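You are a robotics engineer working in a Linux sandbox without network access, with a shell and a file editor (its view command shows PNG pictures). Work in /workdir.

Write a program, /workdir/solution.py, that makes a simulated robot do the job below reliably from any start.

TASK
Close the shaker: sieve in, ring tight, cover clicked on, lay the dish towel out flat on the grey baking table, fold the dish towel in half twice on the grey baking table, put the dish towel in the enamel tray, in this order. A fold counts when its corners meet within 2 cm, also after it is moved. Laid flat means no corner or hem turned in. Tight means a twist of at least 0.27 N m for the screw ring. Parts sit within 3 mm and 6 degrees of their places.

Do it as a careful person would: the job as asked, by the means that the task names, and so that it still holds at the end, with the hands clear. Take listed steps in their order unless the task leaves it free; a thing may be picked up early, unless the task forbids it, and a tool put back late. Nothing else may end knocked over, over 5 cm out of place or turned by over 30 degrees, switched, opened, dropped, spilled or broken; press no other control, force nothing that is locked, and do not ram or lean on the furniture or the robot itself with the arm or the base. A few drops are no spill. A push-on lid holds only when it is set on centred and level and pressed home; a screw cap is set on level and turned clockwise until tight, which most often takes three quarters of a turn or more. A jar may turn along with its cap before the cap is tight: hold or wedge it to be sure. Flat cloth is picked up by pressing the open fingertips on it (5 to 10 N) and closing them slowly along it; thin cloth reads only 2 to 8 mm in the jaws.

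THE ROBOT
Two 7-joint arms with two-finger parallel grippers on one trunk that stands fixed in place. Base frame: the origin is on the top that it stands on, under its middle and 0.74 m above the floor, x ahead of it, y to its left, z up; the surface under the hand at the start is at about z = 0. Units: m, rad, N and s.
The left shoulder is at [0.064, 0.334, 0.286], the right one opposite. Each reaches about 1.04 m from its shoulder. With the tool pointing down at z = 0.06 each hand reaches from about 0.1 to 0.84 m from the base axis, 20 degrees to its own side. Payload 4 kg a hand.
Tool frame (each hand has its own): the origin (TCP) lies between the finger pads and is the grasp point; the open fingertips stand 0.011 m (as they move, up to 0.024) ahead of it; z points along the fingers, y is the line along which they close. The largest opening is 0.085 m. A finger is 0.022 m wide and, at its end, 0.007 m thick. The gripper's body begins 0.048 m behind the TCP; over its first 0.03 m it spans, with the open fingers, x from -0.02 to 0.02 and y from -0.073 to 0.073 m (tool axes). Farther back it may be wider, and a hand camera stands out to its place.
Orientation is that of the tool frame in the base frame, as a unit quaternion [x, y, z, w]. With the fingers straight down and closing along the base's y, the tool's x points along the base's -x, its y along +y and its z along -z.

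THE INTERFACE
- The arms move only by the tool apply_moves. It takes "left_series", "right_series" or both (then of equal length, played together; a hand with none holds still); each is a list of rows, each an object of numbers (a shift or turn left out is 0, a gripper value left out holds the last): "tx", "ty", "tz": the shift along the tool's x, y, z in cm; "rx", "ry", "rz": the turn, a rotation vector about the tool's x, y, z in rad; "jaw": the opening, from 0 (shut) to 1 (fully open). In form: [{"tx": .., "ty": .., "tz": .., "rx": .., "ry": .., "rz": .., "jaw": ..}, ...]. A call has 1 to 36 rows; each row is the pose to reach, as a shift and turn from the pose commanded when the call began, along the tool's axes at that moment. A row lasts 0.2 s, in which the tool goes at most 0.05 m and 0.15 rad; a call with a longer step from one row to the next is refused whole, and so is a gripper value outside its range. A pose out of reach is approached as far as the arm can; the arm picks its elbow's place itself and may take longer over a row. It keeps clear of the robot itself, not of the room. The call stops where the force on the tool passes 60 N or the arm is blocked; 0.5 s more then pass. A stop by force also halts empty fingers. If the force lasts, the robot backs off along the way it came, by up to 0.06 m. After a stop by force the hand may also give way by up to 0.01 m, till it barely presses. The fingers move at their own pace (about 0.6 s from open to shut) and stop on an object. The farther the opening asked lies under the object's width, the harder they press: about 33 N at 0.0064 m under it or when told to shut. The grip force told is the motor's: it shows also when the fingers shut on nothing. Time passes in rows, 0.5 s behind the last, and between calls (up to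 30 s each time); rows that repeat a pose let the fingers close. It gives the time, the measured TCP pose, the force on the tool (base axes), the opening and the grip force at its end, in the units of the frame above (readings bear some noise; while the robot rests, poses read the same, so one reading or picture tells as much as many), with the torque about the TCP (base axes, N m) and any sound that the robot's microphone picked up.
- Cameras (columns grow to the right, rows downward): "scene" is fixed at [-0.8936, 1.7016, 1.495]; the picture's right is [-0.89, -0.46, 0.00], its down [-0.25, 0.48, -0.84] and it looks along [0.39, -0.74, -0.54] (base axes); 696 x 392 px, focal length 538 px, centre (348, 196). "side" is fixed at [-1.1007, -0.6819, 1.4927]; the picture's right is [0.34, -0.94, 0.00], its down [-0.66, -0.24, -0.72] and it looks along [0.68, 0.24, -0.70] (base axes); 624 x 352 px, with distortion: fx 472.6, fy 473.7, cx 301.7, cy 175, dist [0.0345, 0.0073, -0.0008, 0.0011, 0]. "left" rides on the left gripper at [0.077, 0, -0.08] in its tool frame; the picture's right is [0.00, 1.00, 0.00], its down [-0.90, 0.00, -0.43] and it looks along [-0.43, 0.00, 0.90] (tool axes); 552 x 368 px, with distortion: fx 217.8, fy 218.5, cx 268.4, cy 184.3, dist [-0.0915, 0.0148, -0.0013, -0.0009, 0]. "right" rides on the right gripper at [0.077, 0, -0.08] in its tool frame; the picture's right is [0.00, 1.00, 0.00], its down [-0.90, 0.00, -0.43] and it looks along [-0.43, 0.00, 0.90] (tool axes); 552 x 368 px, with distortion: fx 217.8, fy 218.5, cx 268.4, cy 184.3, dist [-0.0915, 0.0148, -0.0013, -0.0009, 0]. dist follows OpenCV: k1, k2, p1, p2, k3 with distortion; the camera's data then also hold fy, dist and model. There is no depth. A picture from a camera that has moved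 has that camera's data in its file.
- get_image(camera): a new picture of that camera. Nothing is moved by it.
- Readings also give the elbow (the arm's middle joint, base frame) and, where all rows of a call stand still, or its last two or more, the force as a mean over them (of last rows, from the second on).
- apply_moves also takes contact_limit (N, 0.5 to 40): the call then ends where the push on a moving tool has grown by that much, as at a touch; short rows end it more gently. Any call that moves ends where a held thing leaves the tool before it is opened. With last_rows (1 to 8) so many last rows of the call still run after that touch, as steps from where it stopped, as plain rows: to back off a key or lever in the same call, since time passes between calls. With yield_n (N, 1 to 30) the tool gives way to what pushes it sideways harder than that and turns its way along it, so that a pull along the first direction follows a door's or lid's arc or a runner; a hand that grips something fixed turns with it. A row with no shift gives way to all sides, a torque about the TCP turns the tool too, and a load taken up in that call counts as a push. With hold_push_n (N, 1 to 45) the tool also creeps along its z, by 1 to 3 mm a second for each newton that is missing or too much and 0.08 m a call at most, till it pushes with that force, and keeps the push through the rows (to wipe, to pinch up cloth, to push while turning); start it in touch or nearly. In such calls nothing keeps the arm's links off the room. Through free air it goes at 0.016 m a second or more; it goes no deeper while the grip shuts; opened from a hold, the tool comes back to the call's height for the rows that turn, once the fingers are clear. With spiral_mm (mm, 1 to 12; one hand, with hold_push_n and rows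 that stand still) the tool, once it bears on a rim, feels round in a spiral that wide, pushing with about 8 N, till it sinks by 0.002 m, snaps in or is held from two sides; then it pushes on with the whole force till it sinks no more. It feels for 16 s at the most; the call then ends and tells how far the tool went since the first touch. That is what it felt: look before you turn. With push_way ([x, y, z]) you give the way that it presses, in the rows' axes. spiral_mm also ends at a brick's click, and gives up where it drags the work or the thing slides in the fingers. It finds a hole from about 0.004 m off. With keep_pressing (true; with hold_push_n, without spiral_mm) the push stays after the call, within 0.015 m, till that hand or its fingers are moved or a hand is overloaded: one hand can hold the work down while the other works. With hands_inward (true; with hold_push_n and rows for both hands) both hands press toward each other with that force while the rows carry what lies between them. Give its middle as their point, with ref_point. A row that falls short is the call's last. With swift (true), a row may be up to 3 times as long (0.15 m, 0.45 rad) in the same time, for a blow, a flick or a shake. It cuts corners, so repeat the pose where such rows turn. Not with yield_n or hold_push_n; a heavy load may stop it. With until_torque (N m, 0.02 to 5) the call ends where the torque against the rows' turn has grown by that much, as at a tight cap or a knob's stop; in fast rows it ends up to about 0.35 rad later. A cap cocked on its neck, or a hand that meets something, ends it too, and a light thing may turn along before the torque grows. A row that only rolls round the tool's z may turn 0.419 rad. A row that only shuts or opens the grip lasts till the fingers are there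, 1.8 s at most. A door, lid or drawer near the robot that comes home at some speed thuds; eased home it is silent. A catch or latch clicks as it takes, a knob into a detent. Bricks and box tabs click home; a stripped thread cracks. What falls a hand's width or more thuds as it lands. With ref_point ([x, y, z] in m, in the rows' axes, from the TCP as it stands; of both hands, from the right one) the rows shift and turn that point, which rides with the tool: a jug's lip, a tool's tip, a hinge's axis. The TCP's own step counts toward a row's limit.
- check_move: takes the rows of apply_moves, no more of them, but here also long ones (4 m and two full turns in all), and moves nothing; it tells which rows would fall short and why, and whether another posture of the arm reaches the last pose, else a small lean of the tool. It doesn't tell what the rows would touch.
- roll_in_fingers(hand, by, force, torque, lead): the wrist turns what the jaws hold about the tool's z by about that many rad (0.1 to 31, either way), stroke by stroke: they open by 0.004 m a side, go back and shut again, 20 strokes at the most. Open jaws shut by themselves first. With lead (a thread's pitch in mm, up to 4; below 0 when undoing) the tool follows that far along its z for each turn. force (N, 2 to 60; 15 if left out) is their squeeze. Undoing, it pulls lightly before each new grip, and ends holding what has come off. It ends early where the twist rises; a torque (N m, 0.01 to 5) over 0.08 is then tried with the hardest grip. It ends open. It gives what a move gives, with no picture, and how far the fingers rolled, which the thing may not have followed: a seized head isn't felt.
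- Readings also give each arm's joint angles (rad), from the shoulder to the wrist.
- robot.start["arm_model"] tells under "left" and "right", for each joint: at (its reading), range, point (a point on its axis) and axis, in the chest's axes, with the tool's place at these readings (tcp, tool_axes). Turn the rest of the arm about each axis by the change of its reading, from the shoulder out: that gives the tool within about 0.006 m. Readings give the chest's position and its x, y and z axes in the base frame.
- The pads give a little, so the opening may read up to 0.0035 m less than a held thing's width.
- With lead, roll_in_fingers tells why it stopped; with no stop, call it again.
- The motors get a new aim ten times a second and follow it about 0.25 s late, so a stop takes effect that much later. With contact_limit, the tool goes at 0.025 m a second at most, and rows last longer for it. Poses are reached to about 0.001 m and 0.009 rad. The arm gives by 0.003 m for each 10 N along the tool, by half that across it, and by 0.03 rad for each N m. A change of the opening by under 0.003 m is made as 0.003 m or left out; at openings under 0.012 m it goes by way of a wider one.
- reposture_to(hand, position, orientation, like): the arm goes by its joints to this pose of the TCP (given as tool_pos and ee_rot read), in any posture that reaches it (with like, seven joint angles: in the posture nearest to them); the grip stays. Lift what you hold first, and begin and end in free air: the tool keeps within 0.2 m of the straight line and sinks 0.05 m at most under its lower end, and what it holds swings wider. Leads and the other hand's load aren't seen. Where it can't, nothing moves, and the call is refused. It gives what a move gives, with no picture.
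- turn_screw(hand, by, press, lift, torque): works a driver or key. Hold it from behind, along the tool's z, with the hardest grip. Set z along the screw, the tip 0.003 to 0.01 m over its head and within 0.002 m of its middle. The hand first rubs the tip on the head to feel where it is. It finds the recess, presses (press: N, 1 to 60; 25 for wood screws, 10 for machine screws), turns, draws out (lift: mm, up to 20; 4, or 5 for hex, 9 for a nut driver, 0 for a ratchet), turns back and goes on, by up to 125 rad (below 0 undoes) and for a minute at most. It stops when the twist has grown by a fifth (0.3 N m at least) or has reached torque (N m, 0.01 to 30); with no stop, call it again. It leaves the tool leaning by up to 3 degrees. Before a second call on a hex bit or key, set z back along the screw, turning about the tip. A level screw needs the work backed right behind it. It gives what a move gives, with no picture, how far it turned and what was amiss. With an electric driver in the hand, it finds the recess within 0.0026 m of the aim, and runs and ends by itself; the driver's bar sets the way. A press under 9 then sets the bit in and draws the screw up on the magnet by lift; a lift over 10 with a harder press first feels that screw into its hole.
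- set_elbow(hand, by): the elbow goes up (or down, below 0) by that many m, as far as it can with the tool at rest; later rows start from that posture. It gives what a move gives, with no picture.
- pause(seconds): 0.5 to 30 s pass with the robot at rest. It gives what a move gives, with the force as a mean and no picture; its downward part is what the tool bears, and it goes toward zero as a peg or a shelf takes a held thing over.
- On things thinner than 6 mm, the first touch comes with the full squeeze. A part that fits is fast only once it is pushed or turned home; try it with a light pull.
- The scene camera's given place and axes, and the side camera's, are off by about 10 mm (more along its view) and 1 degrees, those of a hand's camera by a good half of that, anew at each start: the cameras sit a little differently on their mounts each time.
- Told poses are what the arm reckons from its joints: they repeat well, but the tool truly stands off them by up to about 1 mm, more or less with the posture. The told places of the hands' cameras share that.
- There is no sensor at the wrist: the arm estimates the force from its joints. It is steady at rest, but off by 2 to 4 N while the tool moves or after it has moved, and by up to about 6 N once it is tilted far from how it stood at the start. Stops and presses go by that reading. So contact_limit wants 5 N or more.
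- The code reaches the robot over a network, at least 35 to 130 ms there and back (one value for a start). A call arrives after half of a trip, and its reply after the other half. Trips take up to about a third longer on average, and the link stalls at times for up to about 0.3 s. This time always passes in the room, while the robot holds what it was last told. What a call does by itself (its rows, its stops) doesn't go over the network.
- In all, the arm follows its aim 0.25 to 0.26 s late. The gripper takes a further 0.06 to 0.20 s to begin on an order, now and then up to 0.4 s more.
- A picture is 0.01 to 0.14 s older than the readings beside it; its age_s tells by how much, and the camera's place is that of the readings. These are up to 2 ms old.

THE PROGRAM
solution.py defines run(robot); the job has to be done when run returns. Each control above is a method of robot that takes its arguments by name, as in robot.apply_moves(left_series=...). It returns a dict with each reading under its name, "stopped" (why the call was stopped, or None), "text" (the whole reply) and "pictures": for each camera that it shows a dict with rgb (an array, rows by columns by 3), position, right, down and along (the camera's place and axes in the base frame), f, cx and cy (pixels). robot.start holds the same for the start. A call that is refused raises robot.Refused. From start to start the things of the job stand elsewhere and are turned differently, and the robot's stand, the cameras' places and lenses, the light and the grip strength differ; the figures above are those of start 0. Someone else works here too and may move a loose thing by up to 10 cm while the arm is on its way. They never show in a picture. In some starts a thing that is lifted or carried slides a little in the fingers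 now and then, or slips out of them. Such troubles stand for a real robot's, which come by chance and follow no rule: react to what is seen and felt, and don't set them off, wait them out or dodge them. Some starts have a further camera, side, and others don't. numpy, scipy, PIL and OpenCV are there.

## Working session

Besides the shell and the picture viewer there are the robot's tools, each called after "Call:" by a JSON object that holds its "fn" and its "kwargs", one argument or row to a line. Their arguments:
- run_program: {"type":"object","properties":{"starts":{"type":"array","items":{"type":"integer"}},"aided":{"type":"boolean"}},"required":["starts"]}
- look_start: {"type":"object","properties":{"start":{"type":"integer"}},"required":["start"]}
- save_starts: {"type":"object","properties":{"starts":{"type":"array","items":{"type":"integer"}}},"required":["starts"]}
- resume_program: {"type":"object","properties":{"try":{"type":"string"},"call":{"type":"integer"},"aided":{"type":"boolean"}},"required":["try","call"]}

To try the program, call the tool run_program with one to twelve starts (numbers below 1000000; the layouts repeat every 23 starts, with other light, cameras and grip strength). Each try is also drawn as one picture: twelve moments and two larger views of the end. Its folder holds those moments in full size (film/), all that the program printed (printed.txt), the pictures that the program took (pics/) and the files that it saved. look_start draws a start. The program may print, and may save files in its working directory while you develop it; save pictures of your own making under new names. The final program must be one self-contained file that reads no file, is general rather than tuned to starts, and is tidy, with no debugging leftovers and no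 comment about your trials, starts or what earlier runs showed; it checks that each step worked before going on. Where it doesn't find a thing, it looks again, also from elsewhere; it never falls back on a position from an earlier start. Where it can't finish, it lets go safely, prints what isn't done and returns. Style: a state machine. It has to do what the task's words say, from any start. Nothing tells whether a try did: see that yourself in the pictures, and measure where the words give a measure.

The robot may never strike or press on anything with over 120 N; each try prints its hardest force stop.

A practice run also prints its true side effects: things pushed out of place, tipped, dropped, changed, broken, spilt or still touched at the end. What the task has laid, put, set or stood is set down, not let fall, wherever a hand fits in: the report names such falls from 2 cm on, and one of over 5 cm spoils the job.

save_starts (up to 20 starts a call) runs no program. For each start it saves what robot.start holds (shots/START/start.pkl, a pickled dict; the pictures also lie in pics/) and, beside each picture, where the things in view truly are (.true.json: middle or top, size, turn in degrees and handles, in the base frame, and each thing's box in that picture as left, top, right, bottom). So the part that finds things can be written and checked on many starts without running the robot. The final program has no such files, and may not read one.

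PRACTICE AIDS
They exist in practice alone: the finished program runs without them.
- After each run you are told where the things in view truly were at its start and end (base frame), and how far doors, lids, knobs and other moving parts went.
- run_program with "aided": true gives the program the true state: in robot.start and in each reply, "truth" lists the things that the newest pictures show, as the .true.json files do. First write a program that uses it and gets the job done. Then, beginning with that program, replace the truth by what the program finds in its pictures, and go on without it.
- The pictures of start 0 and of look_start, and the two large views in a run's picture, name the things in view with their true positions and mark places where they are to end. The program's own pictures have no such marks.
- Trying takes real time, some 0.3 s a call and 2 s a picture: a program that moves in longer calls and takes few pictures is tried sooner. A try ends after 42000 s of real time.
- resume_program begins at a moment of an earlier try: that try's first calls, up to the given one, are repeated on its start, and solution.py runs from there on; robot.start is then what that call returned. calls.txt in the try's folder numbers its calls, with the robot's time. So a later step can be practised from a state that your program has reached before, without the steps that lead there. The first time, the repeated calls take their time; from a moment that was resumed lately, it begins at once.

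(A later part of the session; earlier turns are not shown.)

View /workdir/v/m.png

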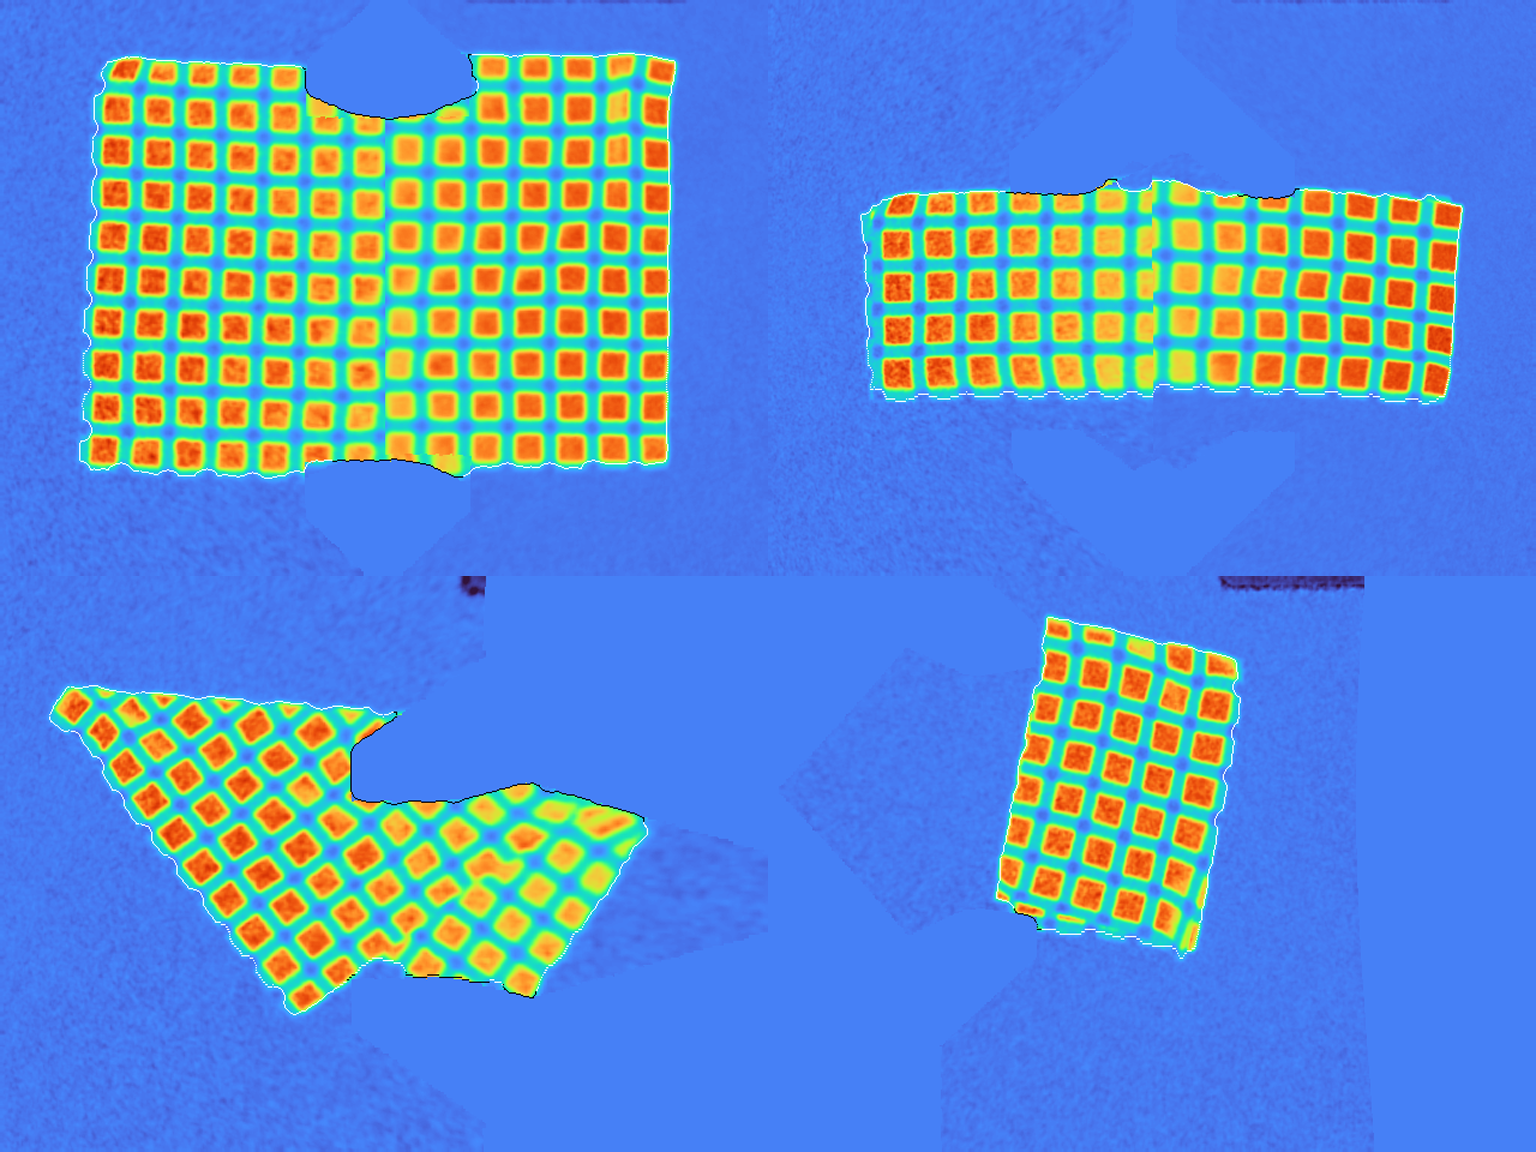

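```bash
cd /workdir && ls . src dev && wc -l src/*.py && cat src/a_base.py
```

```text
.:
dev
pics
runs
shots
solution.py
src
start0
v

dev:
build.py
geo.py
hooks.py
last.sh
lib0.py
lib1.py
lib2.py
mont.py
off.py
t.py
t1.py
t_const.py
t_parts.py
t_parts2.py
t_plan.py
top.py

src:
a_base.py
b_view.py
c_parts.py
d_shaker.py
e_sight.py
  274 src/a_base.py
  160 src/b_view.py
  193 src/c_parts.py
  419 src/d_shaker.py
  130 src/e_sight.py
 1176 total
"""Close a shaker, then lay out, fold and put away a dish towel, with two arms and their hand cameras."""
import math
import os, pickle, time  # DEV

import cv2
import numpy as np
from scipy.optimize import least_squares
from scipy.spatial.transform import Rotation as Rot

PI = math.pi
X, Y, Z = np.eye(3)
HANDS = ('left', 'right')
SIDE = {'left': 1, 'right': -1}
OTHER = {'left': 'right', 'right': 'left'}
SHOULDER = {h: np.array([0.06, 0.33 * SIDE[h], 0.286]) for h in HANDS}
OPEN = 0.085                    # widest opening of the jaws
LOOK_DOWN = 0.44                # pitch of a hand whose camera looks straight down
WALL_X, WALL_Y = 0.73, -0.925
CUPBOARD_X, CUPBOARD_Z = 0.405, 0.745
_log = []  # DEV
def say(*a):  # DEV
    if not _log: _log.append(open('log.txt', 'a', buffering=1))  # DEV
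    print(*[np.round(x, 4).tolist() if isinstance(x, (np.ndarray, float)) else x for x in a], file=_log[0])  # DEV


class Failed(Exception):
    """A step did not work out; the state machine decides what follows."""


class Parted(Failed):
    """A move ended because something that the fingers touched has left them."""


# ---------------------------------------------------------------- geometry

def vec(*values):
    return np.array(values, float)


def norm(v):
    return np.linalg.norm(v, axis=-1)


def unit(v):
    return np.asarray(v, float) / np.maximum(norm(v), 1e-12)[..., None]


def turned(rotvec):
    return Rot.from_rotvec(rotvec).as_matrix()


def at_height(p, z):
    return vec(p[0], p[1], z)


def heading(v):
    return math.atan2(v[1], v[0])


def wrapped(angle, period=2 * PI):
    return (angle + period / 2) % period - period / 2


def down(yaw, pitch=0.0):
    """Fingers down. At yaw pi the camera is on the +x side; pitch leans the fingers toward the camera."""
    return turned(Z * yaw) @ np.diag([-1.0, 1.0, -1.0]) @ turned(Y * pitch)


def inward(hand, pitch, swing=0.0):
    """Fingers leaning toward the other arm with the camera beneath; swing points them toward +x."""
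    return down(PI + SIDE[hand] * (PI / 2 + swing), -pitch)


def tip_ahead(width):
    """How far the fingertips stand ahead of the TCP at an opening."""
    return 0.011 + 0.013 * (1 - (width / OPEN) ** 2)


def to(position=None, axes=None, width=None):
    """One hand's part of a key pose; what is left out stays as it is."""
    return None if position is None else np.array(position, float), axes, width


def hand_spheres(position, axes, width):
    """Centres and radii of spheres that stand for the fingers, the gripper, its camera and the wrist."""
    tip, half = tip_ahead(width), width / 2
    finger = [(half + 0.0035, tip - 0.003, 0.003), (half + 0.005, tip - 0.016, 0.005),
              (half + 0.009, tip - 0.034, 0.008), (0.6 * half + 0.036, -0.06, 0.013)]
    balls = [(x * max(0.004, 0.011 - r), y * s, z, r) for y, z, r in finger for x in (-1, 1) for s in (-1, 1)]
    balls += [(0, 0, -0.075, 0.03), (0, 0, -0.11, 0.042), (0, 0, -0.2, 0.05), (0, 0, -0.31, 0.055),
              (0.077, 0, -0.085, 0.025), (0.06, 0, -0.17, 0.04)]
    balls = np.array(balls)
    return position + balls[:, :3] @ axes.T, balls[:, 3]


def room_clearance(position, axes):
    """Distance of a hand's body from the table, the walls and the cupboard."""
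    centres, radii = hand_spheres(position, axes, 0.04)
    x, y, z = centres[-10:].T
    cupboard = np.hypot(np.maximum(CUPBOARD_X - x, 0), np.maximum(CUPBOARD_Z - z, 0))
    return (np.min([cupboard, WALL_X - x, y - WALL_Y, z], axis=0) - radii[-10:]).min()


# ---------------------------------------------------------------- motion

class Chain:
    """Kinematics of one arm, used to choose plain elbow-up postures."""

    def __init__(self, start, hand):
        model, chest = start['arm_model'][hand], np.array(start['chest position'])
        self.at, self.range = np.array(model['at']), np.array(model['range'])
        self.points, self.axes = np.array(model['point']) + chest, unit(model['axis'])
        self.tcp = np.array(model['tcp']) + chest
        self.tool = Rot.from_matrix(np.array(model['tool_axes']).T).as_matrix()

    def forward(self, joints):
        axes, shift = np.eye(3), np.zeros(3)
        for point, step in zip(self.points, turned(self.axes * (joints - self.at)[:, None])):
            shift, axes = shift + axes @ (point - step @ point), axes @ step
        return axes @ self.tcp + shift, axes @ self.tool

    def posture(self, position, axes):
        def misfit(joints):
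            p, r = self.forward(joints)
            return np.r_[(p - position) * 10, Rot.from_matrix(r.T @ axes).as_rotvec() * 3,
                         joints * [0, 0.002, 0.02, 0, 0.004, 0, 0.002]]

        low, high = self.range[:, 0] + 0.05, self.range[:, 1] - 0.05
        low[5] = 0.05
        base = heading(position - self.points[0]) * self.axes[0][2]
        seeds = [np.clip([base, 0.5, 0, 1.6, 0, 1.0, roll], low + 0.01, high - 0.01) for roll in (0, 2, -2)]
        return min((least_squares(misfit, q, bounds=(low, high)) for q in seeds), key=lambda fit: fit.cost).x


class Arms:
    """Moves both hands through key poses given in the base frame, and keeps the newest readings."""

    def __init__(self, robot):
        self.robot, self.reading = robot, robot.start
        self.calls, self.truth = 0, robot.start.get('truth')  # DEV
        if 'arm_model' not in robot.start: robot.start['arm_model'] = pickle.load(open('/workdir/shots/0/start.pkl', 'rb'))['arm_model']; robot.start.setdefault('chest position', [0, 0, 0.2858])  # DEV
        self.chain = {h: Chain(robot.start, h) for h in HANDS}

    def place(self, hand):
        return np.array(self.reading[hand + '_tool_pos'])

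    def axes(self, hand):
        return Rot.from_quat(self.reading[hand + '_ee_rot']).as_matrix()

    def width(self, hand):
        return self.reading[hand + '_gripper_width']

    def force(self, hand):
        return np.array(self.reading[hand + '_force'])

    def call(self, control, **arguments):
        t0 = time.time(); self.calls += 1  # DEV
        try:
            reply = getattr(self.robot, control)(**arguments)
        except self.robot.Refused as refusal:
            say(self.calls, control, 'REFUSED', refusal)  # DEV
            raise Failed(f'{control} was refused: {refusal}') from None
        if 'left_tool_pos' in reply:
            self.reading = reply
            say(self.calls, control[:5], 't=%.1f(%d)' % (reply['time'], time.time() - t0), *['%s %s F%s w%.4f' % (h[0], np.round(self.place(h), 4).tolist(), reply[h + '_force'], self.width(h)) for h in HANDS if h + '_series' in arguments or arguments.get('hand') == h])  # DEV
            [say('    |', l[:200]) for l in reply['text'].split('\n') if not l.startswith(('time:', 'left_', 'right_', 'chest', 'left joints', 'right joints', 'stops so'))]  # DEV
        if control == 'check_move' and 'short' in reply['text']: say(self.calls, 'check', reply['text'][:150])  # DEV
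        if reply.get('truth'): self.truth = reply['truth']  # DEV
        return reply

    def series(self, hand, poses):
        """Rows for apply_moves that lead through these poses."""
        origin, frame = self.place(hand), self.axes(hand)
        rows = []
        for position, axes, width in poses:
            change = np.r_[frame.T @ (position - origin) * 100, Rot.from_matrix(frame.T @ axes).as_rotvec()]
            rows.append(dict(zip(('tx', 'ty', 'tz', 'rx', 'ry', 'rz'), change.tolist())))
            if width is not None:
                rows[-1]['jaw'] = float(np.clip(width / OPEN, 0, 1))
        return rows

    def path(self, keys, step, soft):
        """One pose per row and hand. Corners are rounded over `soft` rows, else the ends are eased."""
        hands = [h for h in HANDS if any(h in key for key in keys)]
        now = {h: (self.place(h), self.axes(h)) for h in hands}
        poses = {h: [] for h in hands}
        for index, key in enumerate(keys):
            legs, count = {}, key.get('rows', 1)
            for h in hands:
                (p, r), (q, s, width) = now[h], key.get(h, to())
                now[h] = q, s = p if q is None else q, r if s is None else s
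                legs[h] = p, r, q - p, Rot.from_matrix(r.T @ s).as_rotvec(), width
                count = max(count, math.ceil(max(norm(q - p) / step, norm(legs[h][3]) / 0.135)))
            shares = [1.0] * count
            if not soft and count >= 3 and index == len(keys) - 1:
                shares[-1:] = [0.7, 0.3]
            if not soft and count >= 3 and index == 0:
                shares[:1] = [0.3, 0.7]
            for u in np.cumsum(shares) / sum(shares):
                for h, (p, r, shift, turn, width) in legs.items():
                    poses[h].append((p + shift * u, r @ turned(turn * u), width))
        for h in hands if soft else ():
            padded = [(self.place(h), self.axes(h), None)] * (soft - 1) + poses[h] + poses[h][-1:] * (soft - 1)
            windows = [padded[i:i + soft] for i in range(len(padded) - soft + 1)]
            poses[h] = [(np.mean([p for p, _, _ in w], axis=0),
                         Rot.from_matrix([r for _, r, _ in w]).mean().as_matrix(), w[0][2]) for w in windows]
        return poses

    def go(self, *keys, step=0.046, soft=0, **options):
        """Move through key poses, each a dict of hand: to(...), with 'rows' for its least duration."""
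        poses = self.path(keys, step, soft)
        for h, rows in poses.items():
            least = min(0.008, room_clearance(self.place(h), self.axes(h)) - 0.002)
            if min(room_clearance(p, r) for p, r, _ in rows) < least:
                raise Failed(f'the {h} hand would come too near the furniture')
        count = len(next(iter(poses.values())))
        size = math.ceil(count / math.ceil(count / 36))
        for first in range(0, count, size):
            rows = {h + '_series': self.series(h, poses[h][first:first + size]) for h in poses}
            reply = self.call('apply_moves', **rows, **options)
            if 'out of reach' in reply['text']:
                raise Failed('a pose was out of reach')
            if reply['stopped'] and 'as was asked' not in reply['text']:
                raise (Parted if 'left the tool' in reply['text'] else Failed)(reply['stopped'])
            if reply['stopped']:
                break
        return reply

    def move(self, hand, *keys, **options):
        return self.go(*[{hand: key} for key in keys], **options)

    def grip(self, hand, width, rows=2):
        return self.go({hand: to(width=width), 'rows': rows})

    def leave(self, key, **options):
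        """Move to one key pose with fingers that are not meant to keep what they touch."""
        for _ in range(3):
            try:
                return self.go(key, **options)
            except Parted:
                pass
        return self.go(key, **options)

    def settle(self, hand, position, axes):
        """Take out what is left of the arm's following error."""
        if norm((self.place(hand) - position)[:2]) > 0.0005:
            self.go({hand: to(position, axes), 'rows': 2})

    def feel(self, hand, shift, limit=6):
        """Move slowly until the hand or its load touches something; tells whether it did."""
        return bool(self.move(hand, to(self.place(hand) + shift), step=0.004, contact_limit=limit)['stopped'])

    def reaches(self, hand, *keys):
        poses = self.path([{hand: key} for key in keys], 1.0, 0)[hand]
        if min(room_clearance(p, r) for p, r, _ in poses) < 0.008:
            return False
        poses = poses[::-1][::math.ceil(len(poses) / 12)][::-1] if len(poses) > 36 else poses
        return 'fall short' not in self.call('check_move', **{hand + '_series': self.series(hand, poses)})['text']

    def reposture(self, hand, position, axes):
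        position = np.array(position, float)
        self.call('reposture_to', hand=hand, position=position.tolist(),
                  orientation=Rot.from_matrix(axes).as_quat().tolist(),
                  like=self.chain[hand].posture(position, axes).tolist())

    def travel(self, hand, position, axes, width=None):
        """Go through free air: straight if the arm can, else by its joints."""
        if self.reaches(hand, to(position, axes, width)):
            self.move(hand, to(position, axes, width))
        else:
            self.reposture(hand, position, axes)
            if width is not None:
                self.grip(hand, width)
```

```bash
cd /workdir && cat src/b_view.py src/e_sight.py
```

```text
# ---------------------------------------------------------------- pictures

class Camera:
    """What is learnt about a camera: its offset from the told pose (own axes) and how it renders grey."""

    def __init__(self):
        self.mount, self.grey = np.zeros(6), None


class View:
    """One picture, with its geometry and its colours relative to the grey table."""

    def __init__(self, picture, camera, tool=None, load=None):
        self.camera, self.tool, self.load = camera, tool, load
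        self.told = np.array(picture['position'], float)
        self.told_axes = Rot.from_matrix(np.column_stack([picture[k] for k in ('right', 'down', 'along')])).as_matrix()
        self.focal = vec(picture['f'], picture.get('fy', picture['f']))
        self.centre = vec(picture['cx'], picture['cy'])
        self.dist = np.array(picture.get('dist', np.zeros(5)), float)
        rgb = picture['rgb'].astype(np.float32)
        level = rgb.mean(axis=2)
        bright = (level >= np.median(level)) & (rgb.max(axis=2) < 250)
        if camera.grey is None:
            camera.grey = np.median(rgb[bright] / level[bright, None], axis=0)
        self.rgb = rgb / (camera.grey * np.median(level[bright])).astype(np.float32)
        red, green, blue = cv2.split(cv2.GaussianBlur(self.rgb, (0, 0), 0.6))
        self.level = (red + green + blue) / 3
        self.redness = np.log((red + 0.06) / (green + 0.06))
        self.yellowness = np.log((green + 0.06) / (blue + 0.06))
        self.colour = cv2.merge([self.level, 1.5 * (red - green), 1.5 * (green - blue)])

    @property
    def place(self):
        return self.told + self.told_axes @ self.camera.mount[:3]

    @property
    def axes(self):
        return self.told_axes @ turned(self.camera.mount[3:])

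    def project(self, points):
        local = (points - self.place) @ self.axes
        flat = local[..., :2] / np.maximum(local[..., 2:], 1e-3)
        x, y = np.moveaxis(flat / np.maximum(norm(flat) / 2, 1)[..., None], -1, 0)
        k1, k2, p1, p2, k3 = self.dist
        r2 = x * x + y * y
        scale = 1 + r2 * (k1 + r2 * (k2 + r2 * k3))
        return np.stack([x * scale + 2 * p1 * x * y + p2 * (r2 + 2 * x * x),
                         y * scale + 2 * p2 * x * y + p1 * (r2 + 2 * y * y)], axis=-1) * self.focal + self.centre

    def rays(self, pixels):
        matrix = np.array([[self.focal[0], 0, self.centre[0]], [0, self.focal[1], self.centre[1]], [0, 0, 1]])
        flat = cv2.undistortPoints(np.array(pixels, float).reshape(-1, 1, 2), matrix, self.dist).reshape(-1, 2)
        return unit(np.c_[flat, np.ones(len(flat))] @ self.axes.T)

    def on_plane(self, pixels, height):
        rays = self.rays(pixels)
        return self.place + rays * ((height - self.place[2]) / np.minimum(rays[:, 2:], -1e-3))

    def clear(self, solids=(), margin=3):
        """1 where the picture is hidden neither by the hand's fingers and load nor by the hull of one of the solids."""
        mask = np.ones(self.level.shape, np.uint8)
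        solids = list(solids)
        if self.tool is not None:
            position, axes, width = self.tool
            tip, half = tip_ahead(width), width / 2
            sections = [(0.011, half, half + 0.008, tip), (0.011, half, half + 0.012, tip - 0.036),
                        (0.019, half - 0.006, half + 0.03, tip - 0.042), (0.02, 0, 0.075, -0.055)]
            solids += [] if self.load is None else [position + self.load @ axes.T]
            for side in (-1, 1):
                rims = [[(x * s, y * side, z) for s in (-1, 1) for y in (inner, outer)] for x, inner, outer, z in sections]
                solids += [position + np.array(a + b) @ axes.T for a, b in zip(rims, rims[1:])]
        for solid in solids:
            cv2.fillConvexPoly(mask, cv2.convexHull(np.round(self.project(solid)).astype(np.int32)), 0)
        return cv2.erode(mask, np.ones((2 * margin + 1,) * 2), borderValue=0).astype(np.float32)


def sample(image, pixels):
    """Values of an image at an array of pixel positions of any shape; 0 outside."""
    flat = pixels.reshape(-1, 2).astype(np.float32)
    grid = np.resize(flat, (-(-len(flat) // 1024), 1024, 2))
    values = cv2.remap(image, grid[..., 0], grid[..., 1], cv2.INTER_LINEAR)
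    return values.reshape(-1, *image.shape[2:])[:len(flat)].reshape(pixels.shape[:-1] + image.shape[2:])


def blobs(mask, least=1):
    """The connected parts of a mask, largest first."""
    _, labels, stats, _ = cv2.connectedComponentsWithStats(mask.astype(np.uint8))
    return [labels == i + 1 for i in np.argsort(-stats[1:, cv2.CC_STAT_AREA]) if stats[i + 1, cv2.CC_STAT_AREA] >= least]


def pixels_of(mask):
    return np.argwhere(mask)[:, ::-1].astype(float)


def outward(view, points, along):
    """Pixels of points on a curve, and the curve's normals in the picture (to the right of `along`, seen from above)."""
    pixels = view.project(points)
    tangent = unit(view.project(points + along * 0.0005) - pixels)
    return pixels, np.stack([-tangent[..., 1], tangent[..., 0]], axis=-1)


def nearest_edges(image, pixels, normals, reach):
    """Offset along each normal to the best edge within reach, and its contrast. In a
    one-channel image only edges count that fall along the normal."""
    steps = np.arange(-reach - 1, reach + 1.01, 0.25)
    profile = sample(image, pixels[:, None] + steps[:, None] * normals[:, None])
    fall = profile[:, :-6] - profile[:, 6:]
    contrast, steps = norm(fall) if fall.ndim == 3 else fall, steps[3:-3]
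    peak = np.pad((contrast[:, 1:-1] >= contrast[:, :-2]) & (contrast[:, 1:-1] > contrast[:, 2:]), ((0, 0), (1, 1)))
    best = np.argmax(peak * contrast * np.exp(-(steps / reach) ** 2), axis=1).clip(1, len(steps) - 2)
    before, top, after = (contrast[np.arange(len(best)), best + i] for i in (-1, 0, 1))
    shift = np.clip((before - after) / np.minimum(2 * (before - 2 * top + after), -1e-6), -0.5, 0.5)
    return steps[best] + 0.25 * shift, top * peak[np.arange(len(best)), best]


def fit_outline(guess, outline, sights, reaches, prior, faint=0.05):
    """Fit a model's outline to the edges in pictures.

    outline(values, view) gives points, tangents and which of them show; sights are (view, image, clear mask);
    prior(values) gives further residuals. Returns the values and the share of the outline found in place."""
    values = np.array(guess, float)
    for reach in reaches:
        found, shown = [], 0
        for view, image, clear in sights:
            points, along, shows = outline(values, view)
            pixels, normals = outward(view, points, along)
            offset, contrast = nearest_edges(image, pixels, normals, reach)
            shows = shows & (sample(clear, pixels) > 0.9)
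            weight = np.sqrt(np.clip(contrast / (3 * faint), 0, 1)) * (contrast > faint) * shows
            found.append((view, pixels + normals * offset[:, None], normals, weight))
            shown += shows.sum()

        def misses(v):
            return np.concatenate([((view.project(outline(v, view)[0]) - edge) * normals).sum(axis=1) * weight
                                   for view, edge, normals, weight in found])

        scale = 0.25 * reach
        values = least_squares(lambda v: np.r_[np.arcsinh(misses(v) / scale) * scale, prior(v)], values,
                               x_scale=0.01, max_nfev=12).x
    weights = np.concatenate([f[3] for f in found])
    return values, ((np.abs(misses(values)) < 0.8 * weights) & (weights > 0)).sum() / max(shown, 12)


class Eyes:
    """Takes pictures with the hand cameras."""

    def __init__(self, arms):
        self.arms, self.cameras = arms, {h: Camera() for h in HANDS}

    def look(self, hand, load=None):
        """A new view; load is the outline of what the hand holds, as points in the tool's frame."""
        picture = self.arms.call('get_image', camera=hand)['pictures'][hand]
        keep(self.arms, hand, picture, self.cameras[hand])  # DEV
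        return View(picture, self.cameras[hand], (self.arms.place(hand), self.arms.axes(hand), self.arms.width(hand)), load)

    def look_from(self, hand, position, axes, load=None):
        self.arms.travel(hand, position, axes, OPEN if load is None else None)
        return self.look(hand, load)



# ---------------------------------------------------------------- seeing the towel and the tray

LONG, SHORT = 0.495, 0.336      # the towel's sides


def disc(radius):
    return cv2.getStructuringElement(cv2.MORPH_ELLIPSE, (2 * radius + 1,) * 2)


def dye(view):
    """How much of the towel's red each pixel shows; wood and enamel, which are yellow too, show none."""
    return view.redness - np.maximum(view.yellowness, 0) * 0.8


class Plan:
    """Views joined into a map of a level plane, with a pixel to the millimetre (rows along x, columns along y)."""

    def __init__(self, views, centre, reach, height=0.002):
        self.origin = vec(centre[0] - reach[0], centre[1] - reach[1], height)
        cells = np.moveaxis(np.mgrid[:int(2000 * reach[0]), :int(2000 * reach[1])], 0, -1)
        points = self.world(cells)
        self.dye, self.level, self.yellow, best = (np.zeros(cells.shape[:2], np.float32) for _ in range(4))
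        for view in views:
            coarse = view.project(self.world(np.moveaxis(np.mgrid[1.5:len(cells):4, 1.5:cells.shape[1]:4], 0, -1)))
            pixels = cv2.resize(coarse.astype(np.float32), None, fx=4, fy=4)[:len(cells), :cells.shape[1]]
            pixels = np.pad(pixels, [(0, n - m) for n, m in zip(cells.shape, pixels.shape)], 'edge')
            sharpness = (sample(view.clear(margin=4), pixels) > 0.99) * (view.place[2] - height) / norm(points - view.place) ** 3
            better = sharpness > best
            for target, image in ((self.dye, dye(view)), (self.level, view.level), (self.yellow, view.yellowness)):
                target[better] = sample(image, pixels)[better]
            best = np.maximum(best, sharpness)
        self.seen = best > 0

    def world(self, cells):
        return self.origin + np.concatenate([cells * 0.001, np.zeros(np.shape(cells)[:-1] + (1,))], axis=-1)

    def at(self, image, points):
        return sample(image.astype(np.float32), (points - self.origin)[..., 1::-1] * 1000)

    def towel(self):
        """The cells that the towel covers: its checks, with the pale stripes between them closed."""
        dyed = self.dye > np.maximum(0.1, 0.45 * cv2.dilate(self.dye, disc(3)))
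        dyed = cv2.morphologyEx(dyed.astype(np.uint8), cv2.MORPH_OPEN, np.ones((3, 3)))
        dyed &= cv2.dilate((self.dye > 0.45).astype(np.uint8), disc(16))
        patches = blobs(cv2.morphologyEx(dyed, cv2.MORPH_CLOSE, disc(9)), 6000)
        if not patches:
            raise Failed('the towel is not in view')
        return patches[0]


class Outline:
    """The edge of the towel on a plan, as points in order round it."""

    def __init__(self, plan):
        self.plan, self.mask = plan, plan.towel()
        cells = max(cv2.findContours(self.mask.astype(np.uint8), cv2.RETR_EXTERNAL, cv2.CHAIN_APPROX_NONE)[0], key=len)
        self.area, cells = cv2.contourArea(cells) * 1e-6, cells[:, 0, ::-1]
        self.points = plan.world(cells) * [1, 1, 0]
        self.true = cv2.erode(plan.seen.astype(np.uint8), disc(4), borderValue=0)[tuple(cells.T)] > 0
        self.centre = plan.world(np.argwhere(self.mask).mean(axis=0)) * [1, 1, 0]

    def line(self, start, end):
        """The straight piece of edge near a stretch: a point on it, and its direction."""
        along = unit(end - start)
        offsets = self.points[self.true] - start
        near = (0 < offsets @ along) & (offsets @ along < norm(end - start)) & (np.abs(offsets @ np.cross(Z, along)) < 0.02)
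        if near.sum() < 25:
            raise Failed("the towel's edge is not in view")
        dx, dy, x, y = cv2.fitLine((offsets[near, :2] * 1000).astype(np.float32), cv2.DIST_L1, 0, 0.01, 0.01).ravel()
        return start + vec(x, y, 0) / 1000, vec(dx, dy, 0) * np.sign(vec(dx, dy, 0) @ along)

    def corner(self, tip, first, second, span=0.11):
        """Where the edges that leave a tip in about these directions meet, and their true directions."""
        for _ in range(2):
            (p, first), (q, second) = (self.line(tip + way * 0.022, tip + way * span) for way in (first, second))
            if abs(first @ second) > 0.9:
                raise Failed('the towel has no corner there')
            tip = p + first * np.linalg.solve(np.c_[first[:2], -second[:2]], (q - p)[:2])[0]
        return tip, first, second

    def tips(self):
        """The square corners that stand out of the outline."""
        polygon = cv2.approxPolyDP(self.points[:, :2].astype(np.float32), 0.012, True)[:, 0]
        polygon, found = np.c_[polygon, np.zeros(len(polygon))], []
        for before, tip, after in zip(np.roll(polygon, 1, axis=0), polygon, np.roll(polygon, -1, axis=0)):
            try:
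                tip, first, second = self.corner(tip, unit(before - tip), unit(after - tip), 0.08)
            except Failed:
                continue
            if abs(first @ second) < 0.3 and self.plan.at(self.mask, tip + (first + second) * 0.025) > 0.5:
                found.append((tip, first, second))
        return found

    def corners(self):
        """The corners of a four-sided towel, anticlockwise, beginning with a long side that runs toward +y or +x."""
        centre, size, angle = cv2.minAreaRect((self.points[:, :2] * 1000).astype(np.float32))
        along = turned(Z * (math.radians(angle) + PI / 2 * (size[1] > size[0])))[:, 0]
        along *= np.sign(along @ (0.5, 1, 0))
        across = np.cross(Z, along)
        return np.array([self.corner((vec(*centre, 0) + along * a * max(size) / 2 + across * b * min(size) / 2) / 1000,
                                     -along * a, -across * b)[0] for a, b in ((-1, -1), (1, -1), (1, 1), (-1, 1))])

    def bluntness(self, corners):
        return np.array([norm(self.points - corner).min() for corner in corners])


def lowest_ray(view, holder):
    """The line of sight to the lowest point of the towel that hangs from a hand, and that point at the hand's distance."""
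    red = cv2.morphologyEx((dye(view) > 0.4).astype(np.uint8), cv2.MORPH_OPEN, np.ones((2, 2)))
    patches = blobs(cv2.morphologyEx(red, cv2.MORPH_CLOSE, disc(9)), 800)
    if not patches:
        raise Failed('no towel hangs from the hand')
    near = cv2.dilate(patches[0].astype(np.uint8), disc(12)) & view.clear().astype(np.uint8)
    dyed = cv2.morphologyEx((dye(view) > 0.17).astype(np.uint8) & near, cv2.MORPH_OPEN, np.ones((3, 3)))
    rays = view.rays(pixels_of(dyed | patches[0]))
    facing = (holder - view.place) * [1, 1, 0]
    points = view.place + rays * (facing @ facing / np.maximum(rays @ facing, 1e-3))[:, None]
    points = points[norm((points - holder)[:, :2]) < 0.16]
    if len(points) < 400:
        raise Failed('no towel hangs from the hand')
    lowest = points[points[:, 2] < np.sort(points[:, 2])[3] + 0.003].mean(axis=0)
    return view.place, unit(lowest - view.place), lowest


def meeting_point(rays, weights):
    """The point nearest to lines of sight."""
    across = [w * (np.eye(3) - np.outer(way, way)) for (_, way, _), w in zip(rays, weights)]
    return np.linalg.solve(sum(across), sum(a @ origin for a, (origin, _, _) in zip(across, rays)))
```

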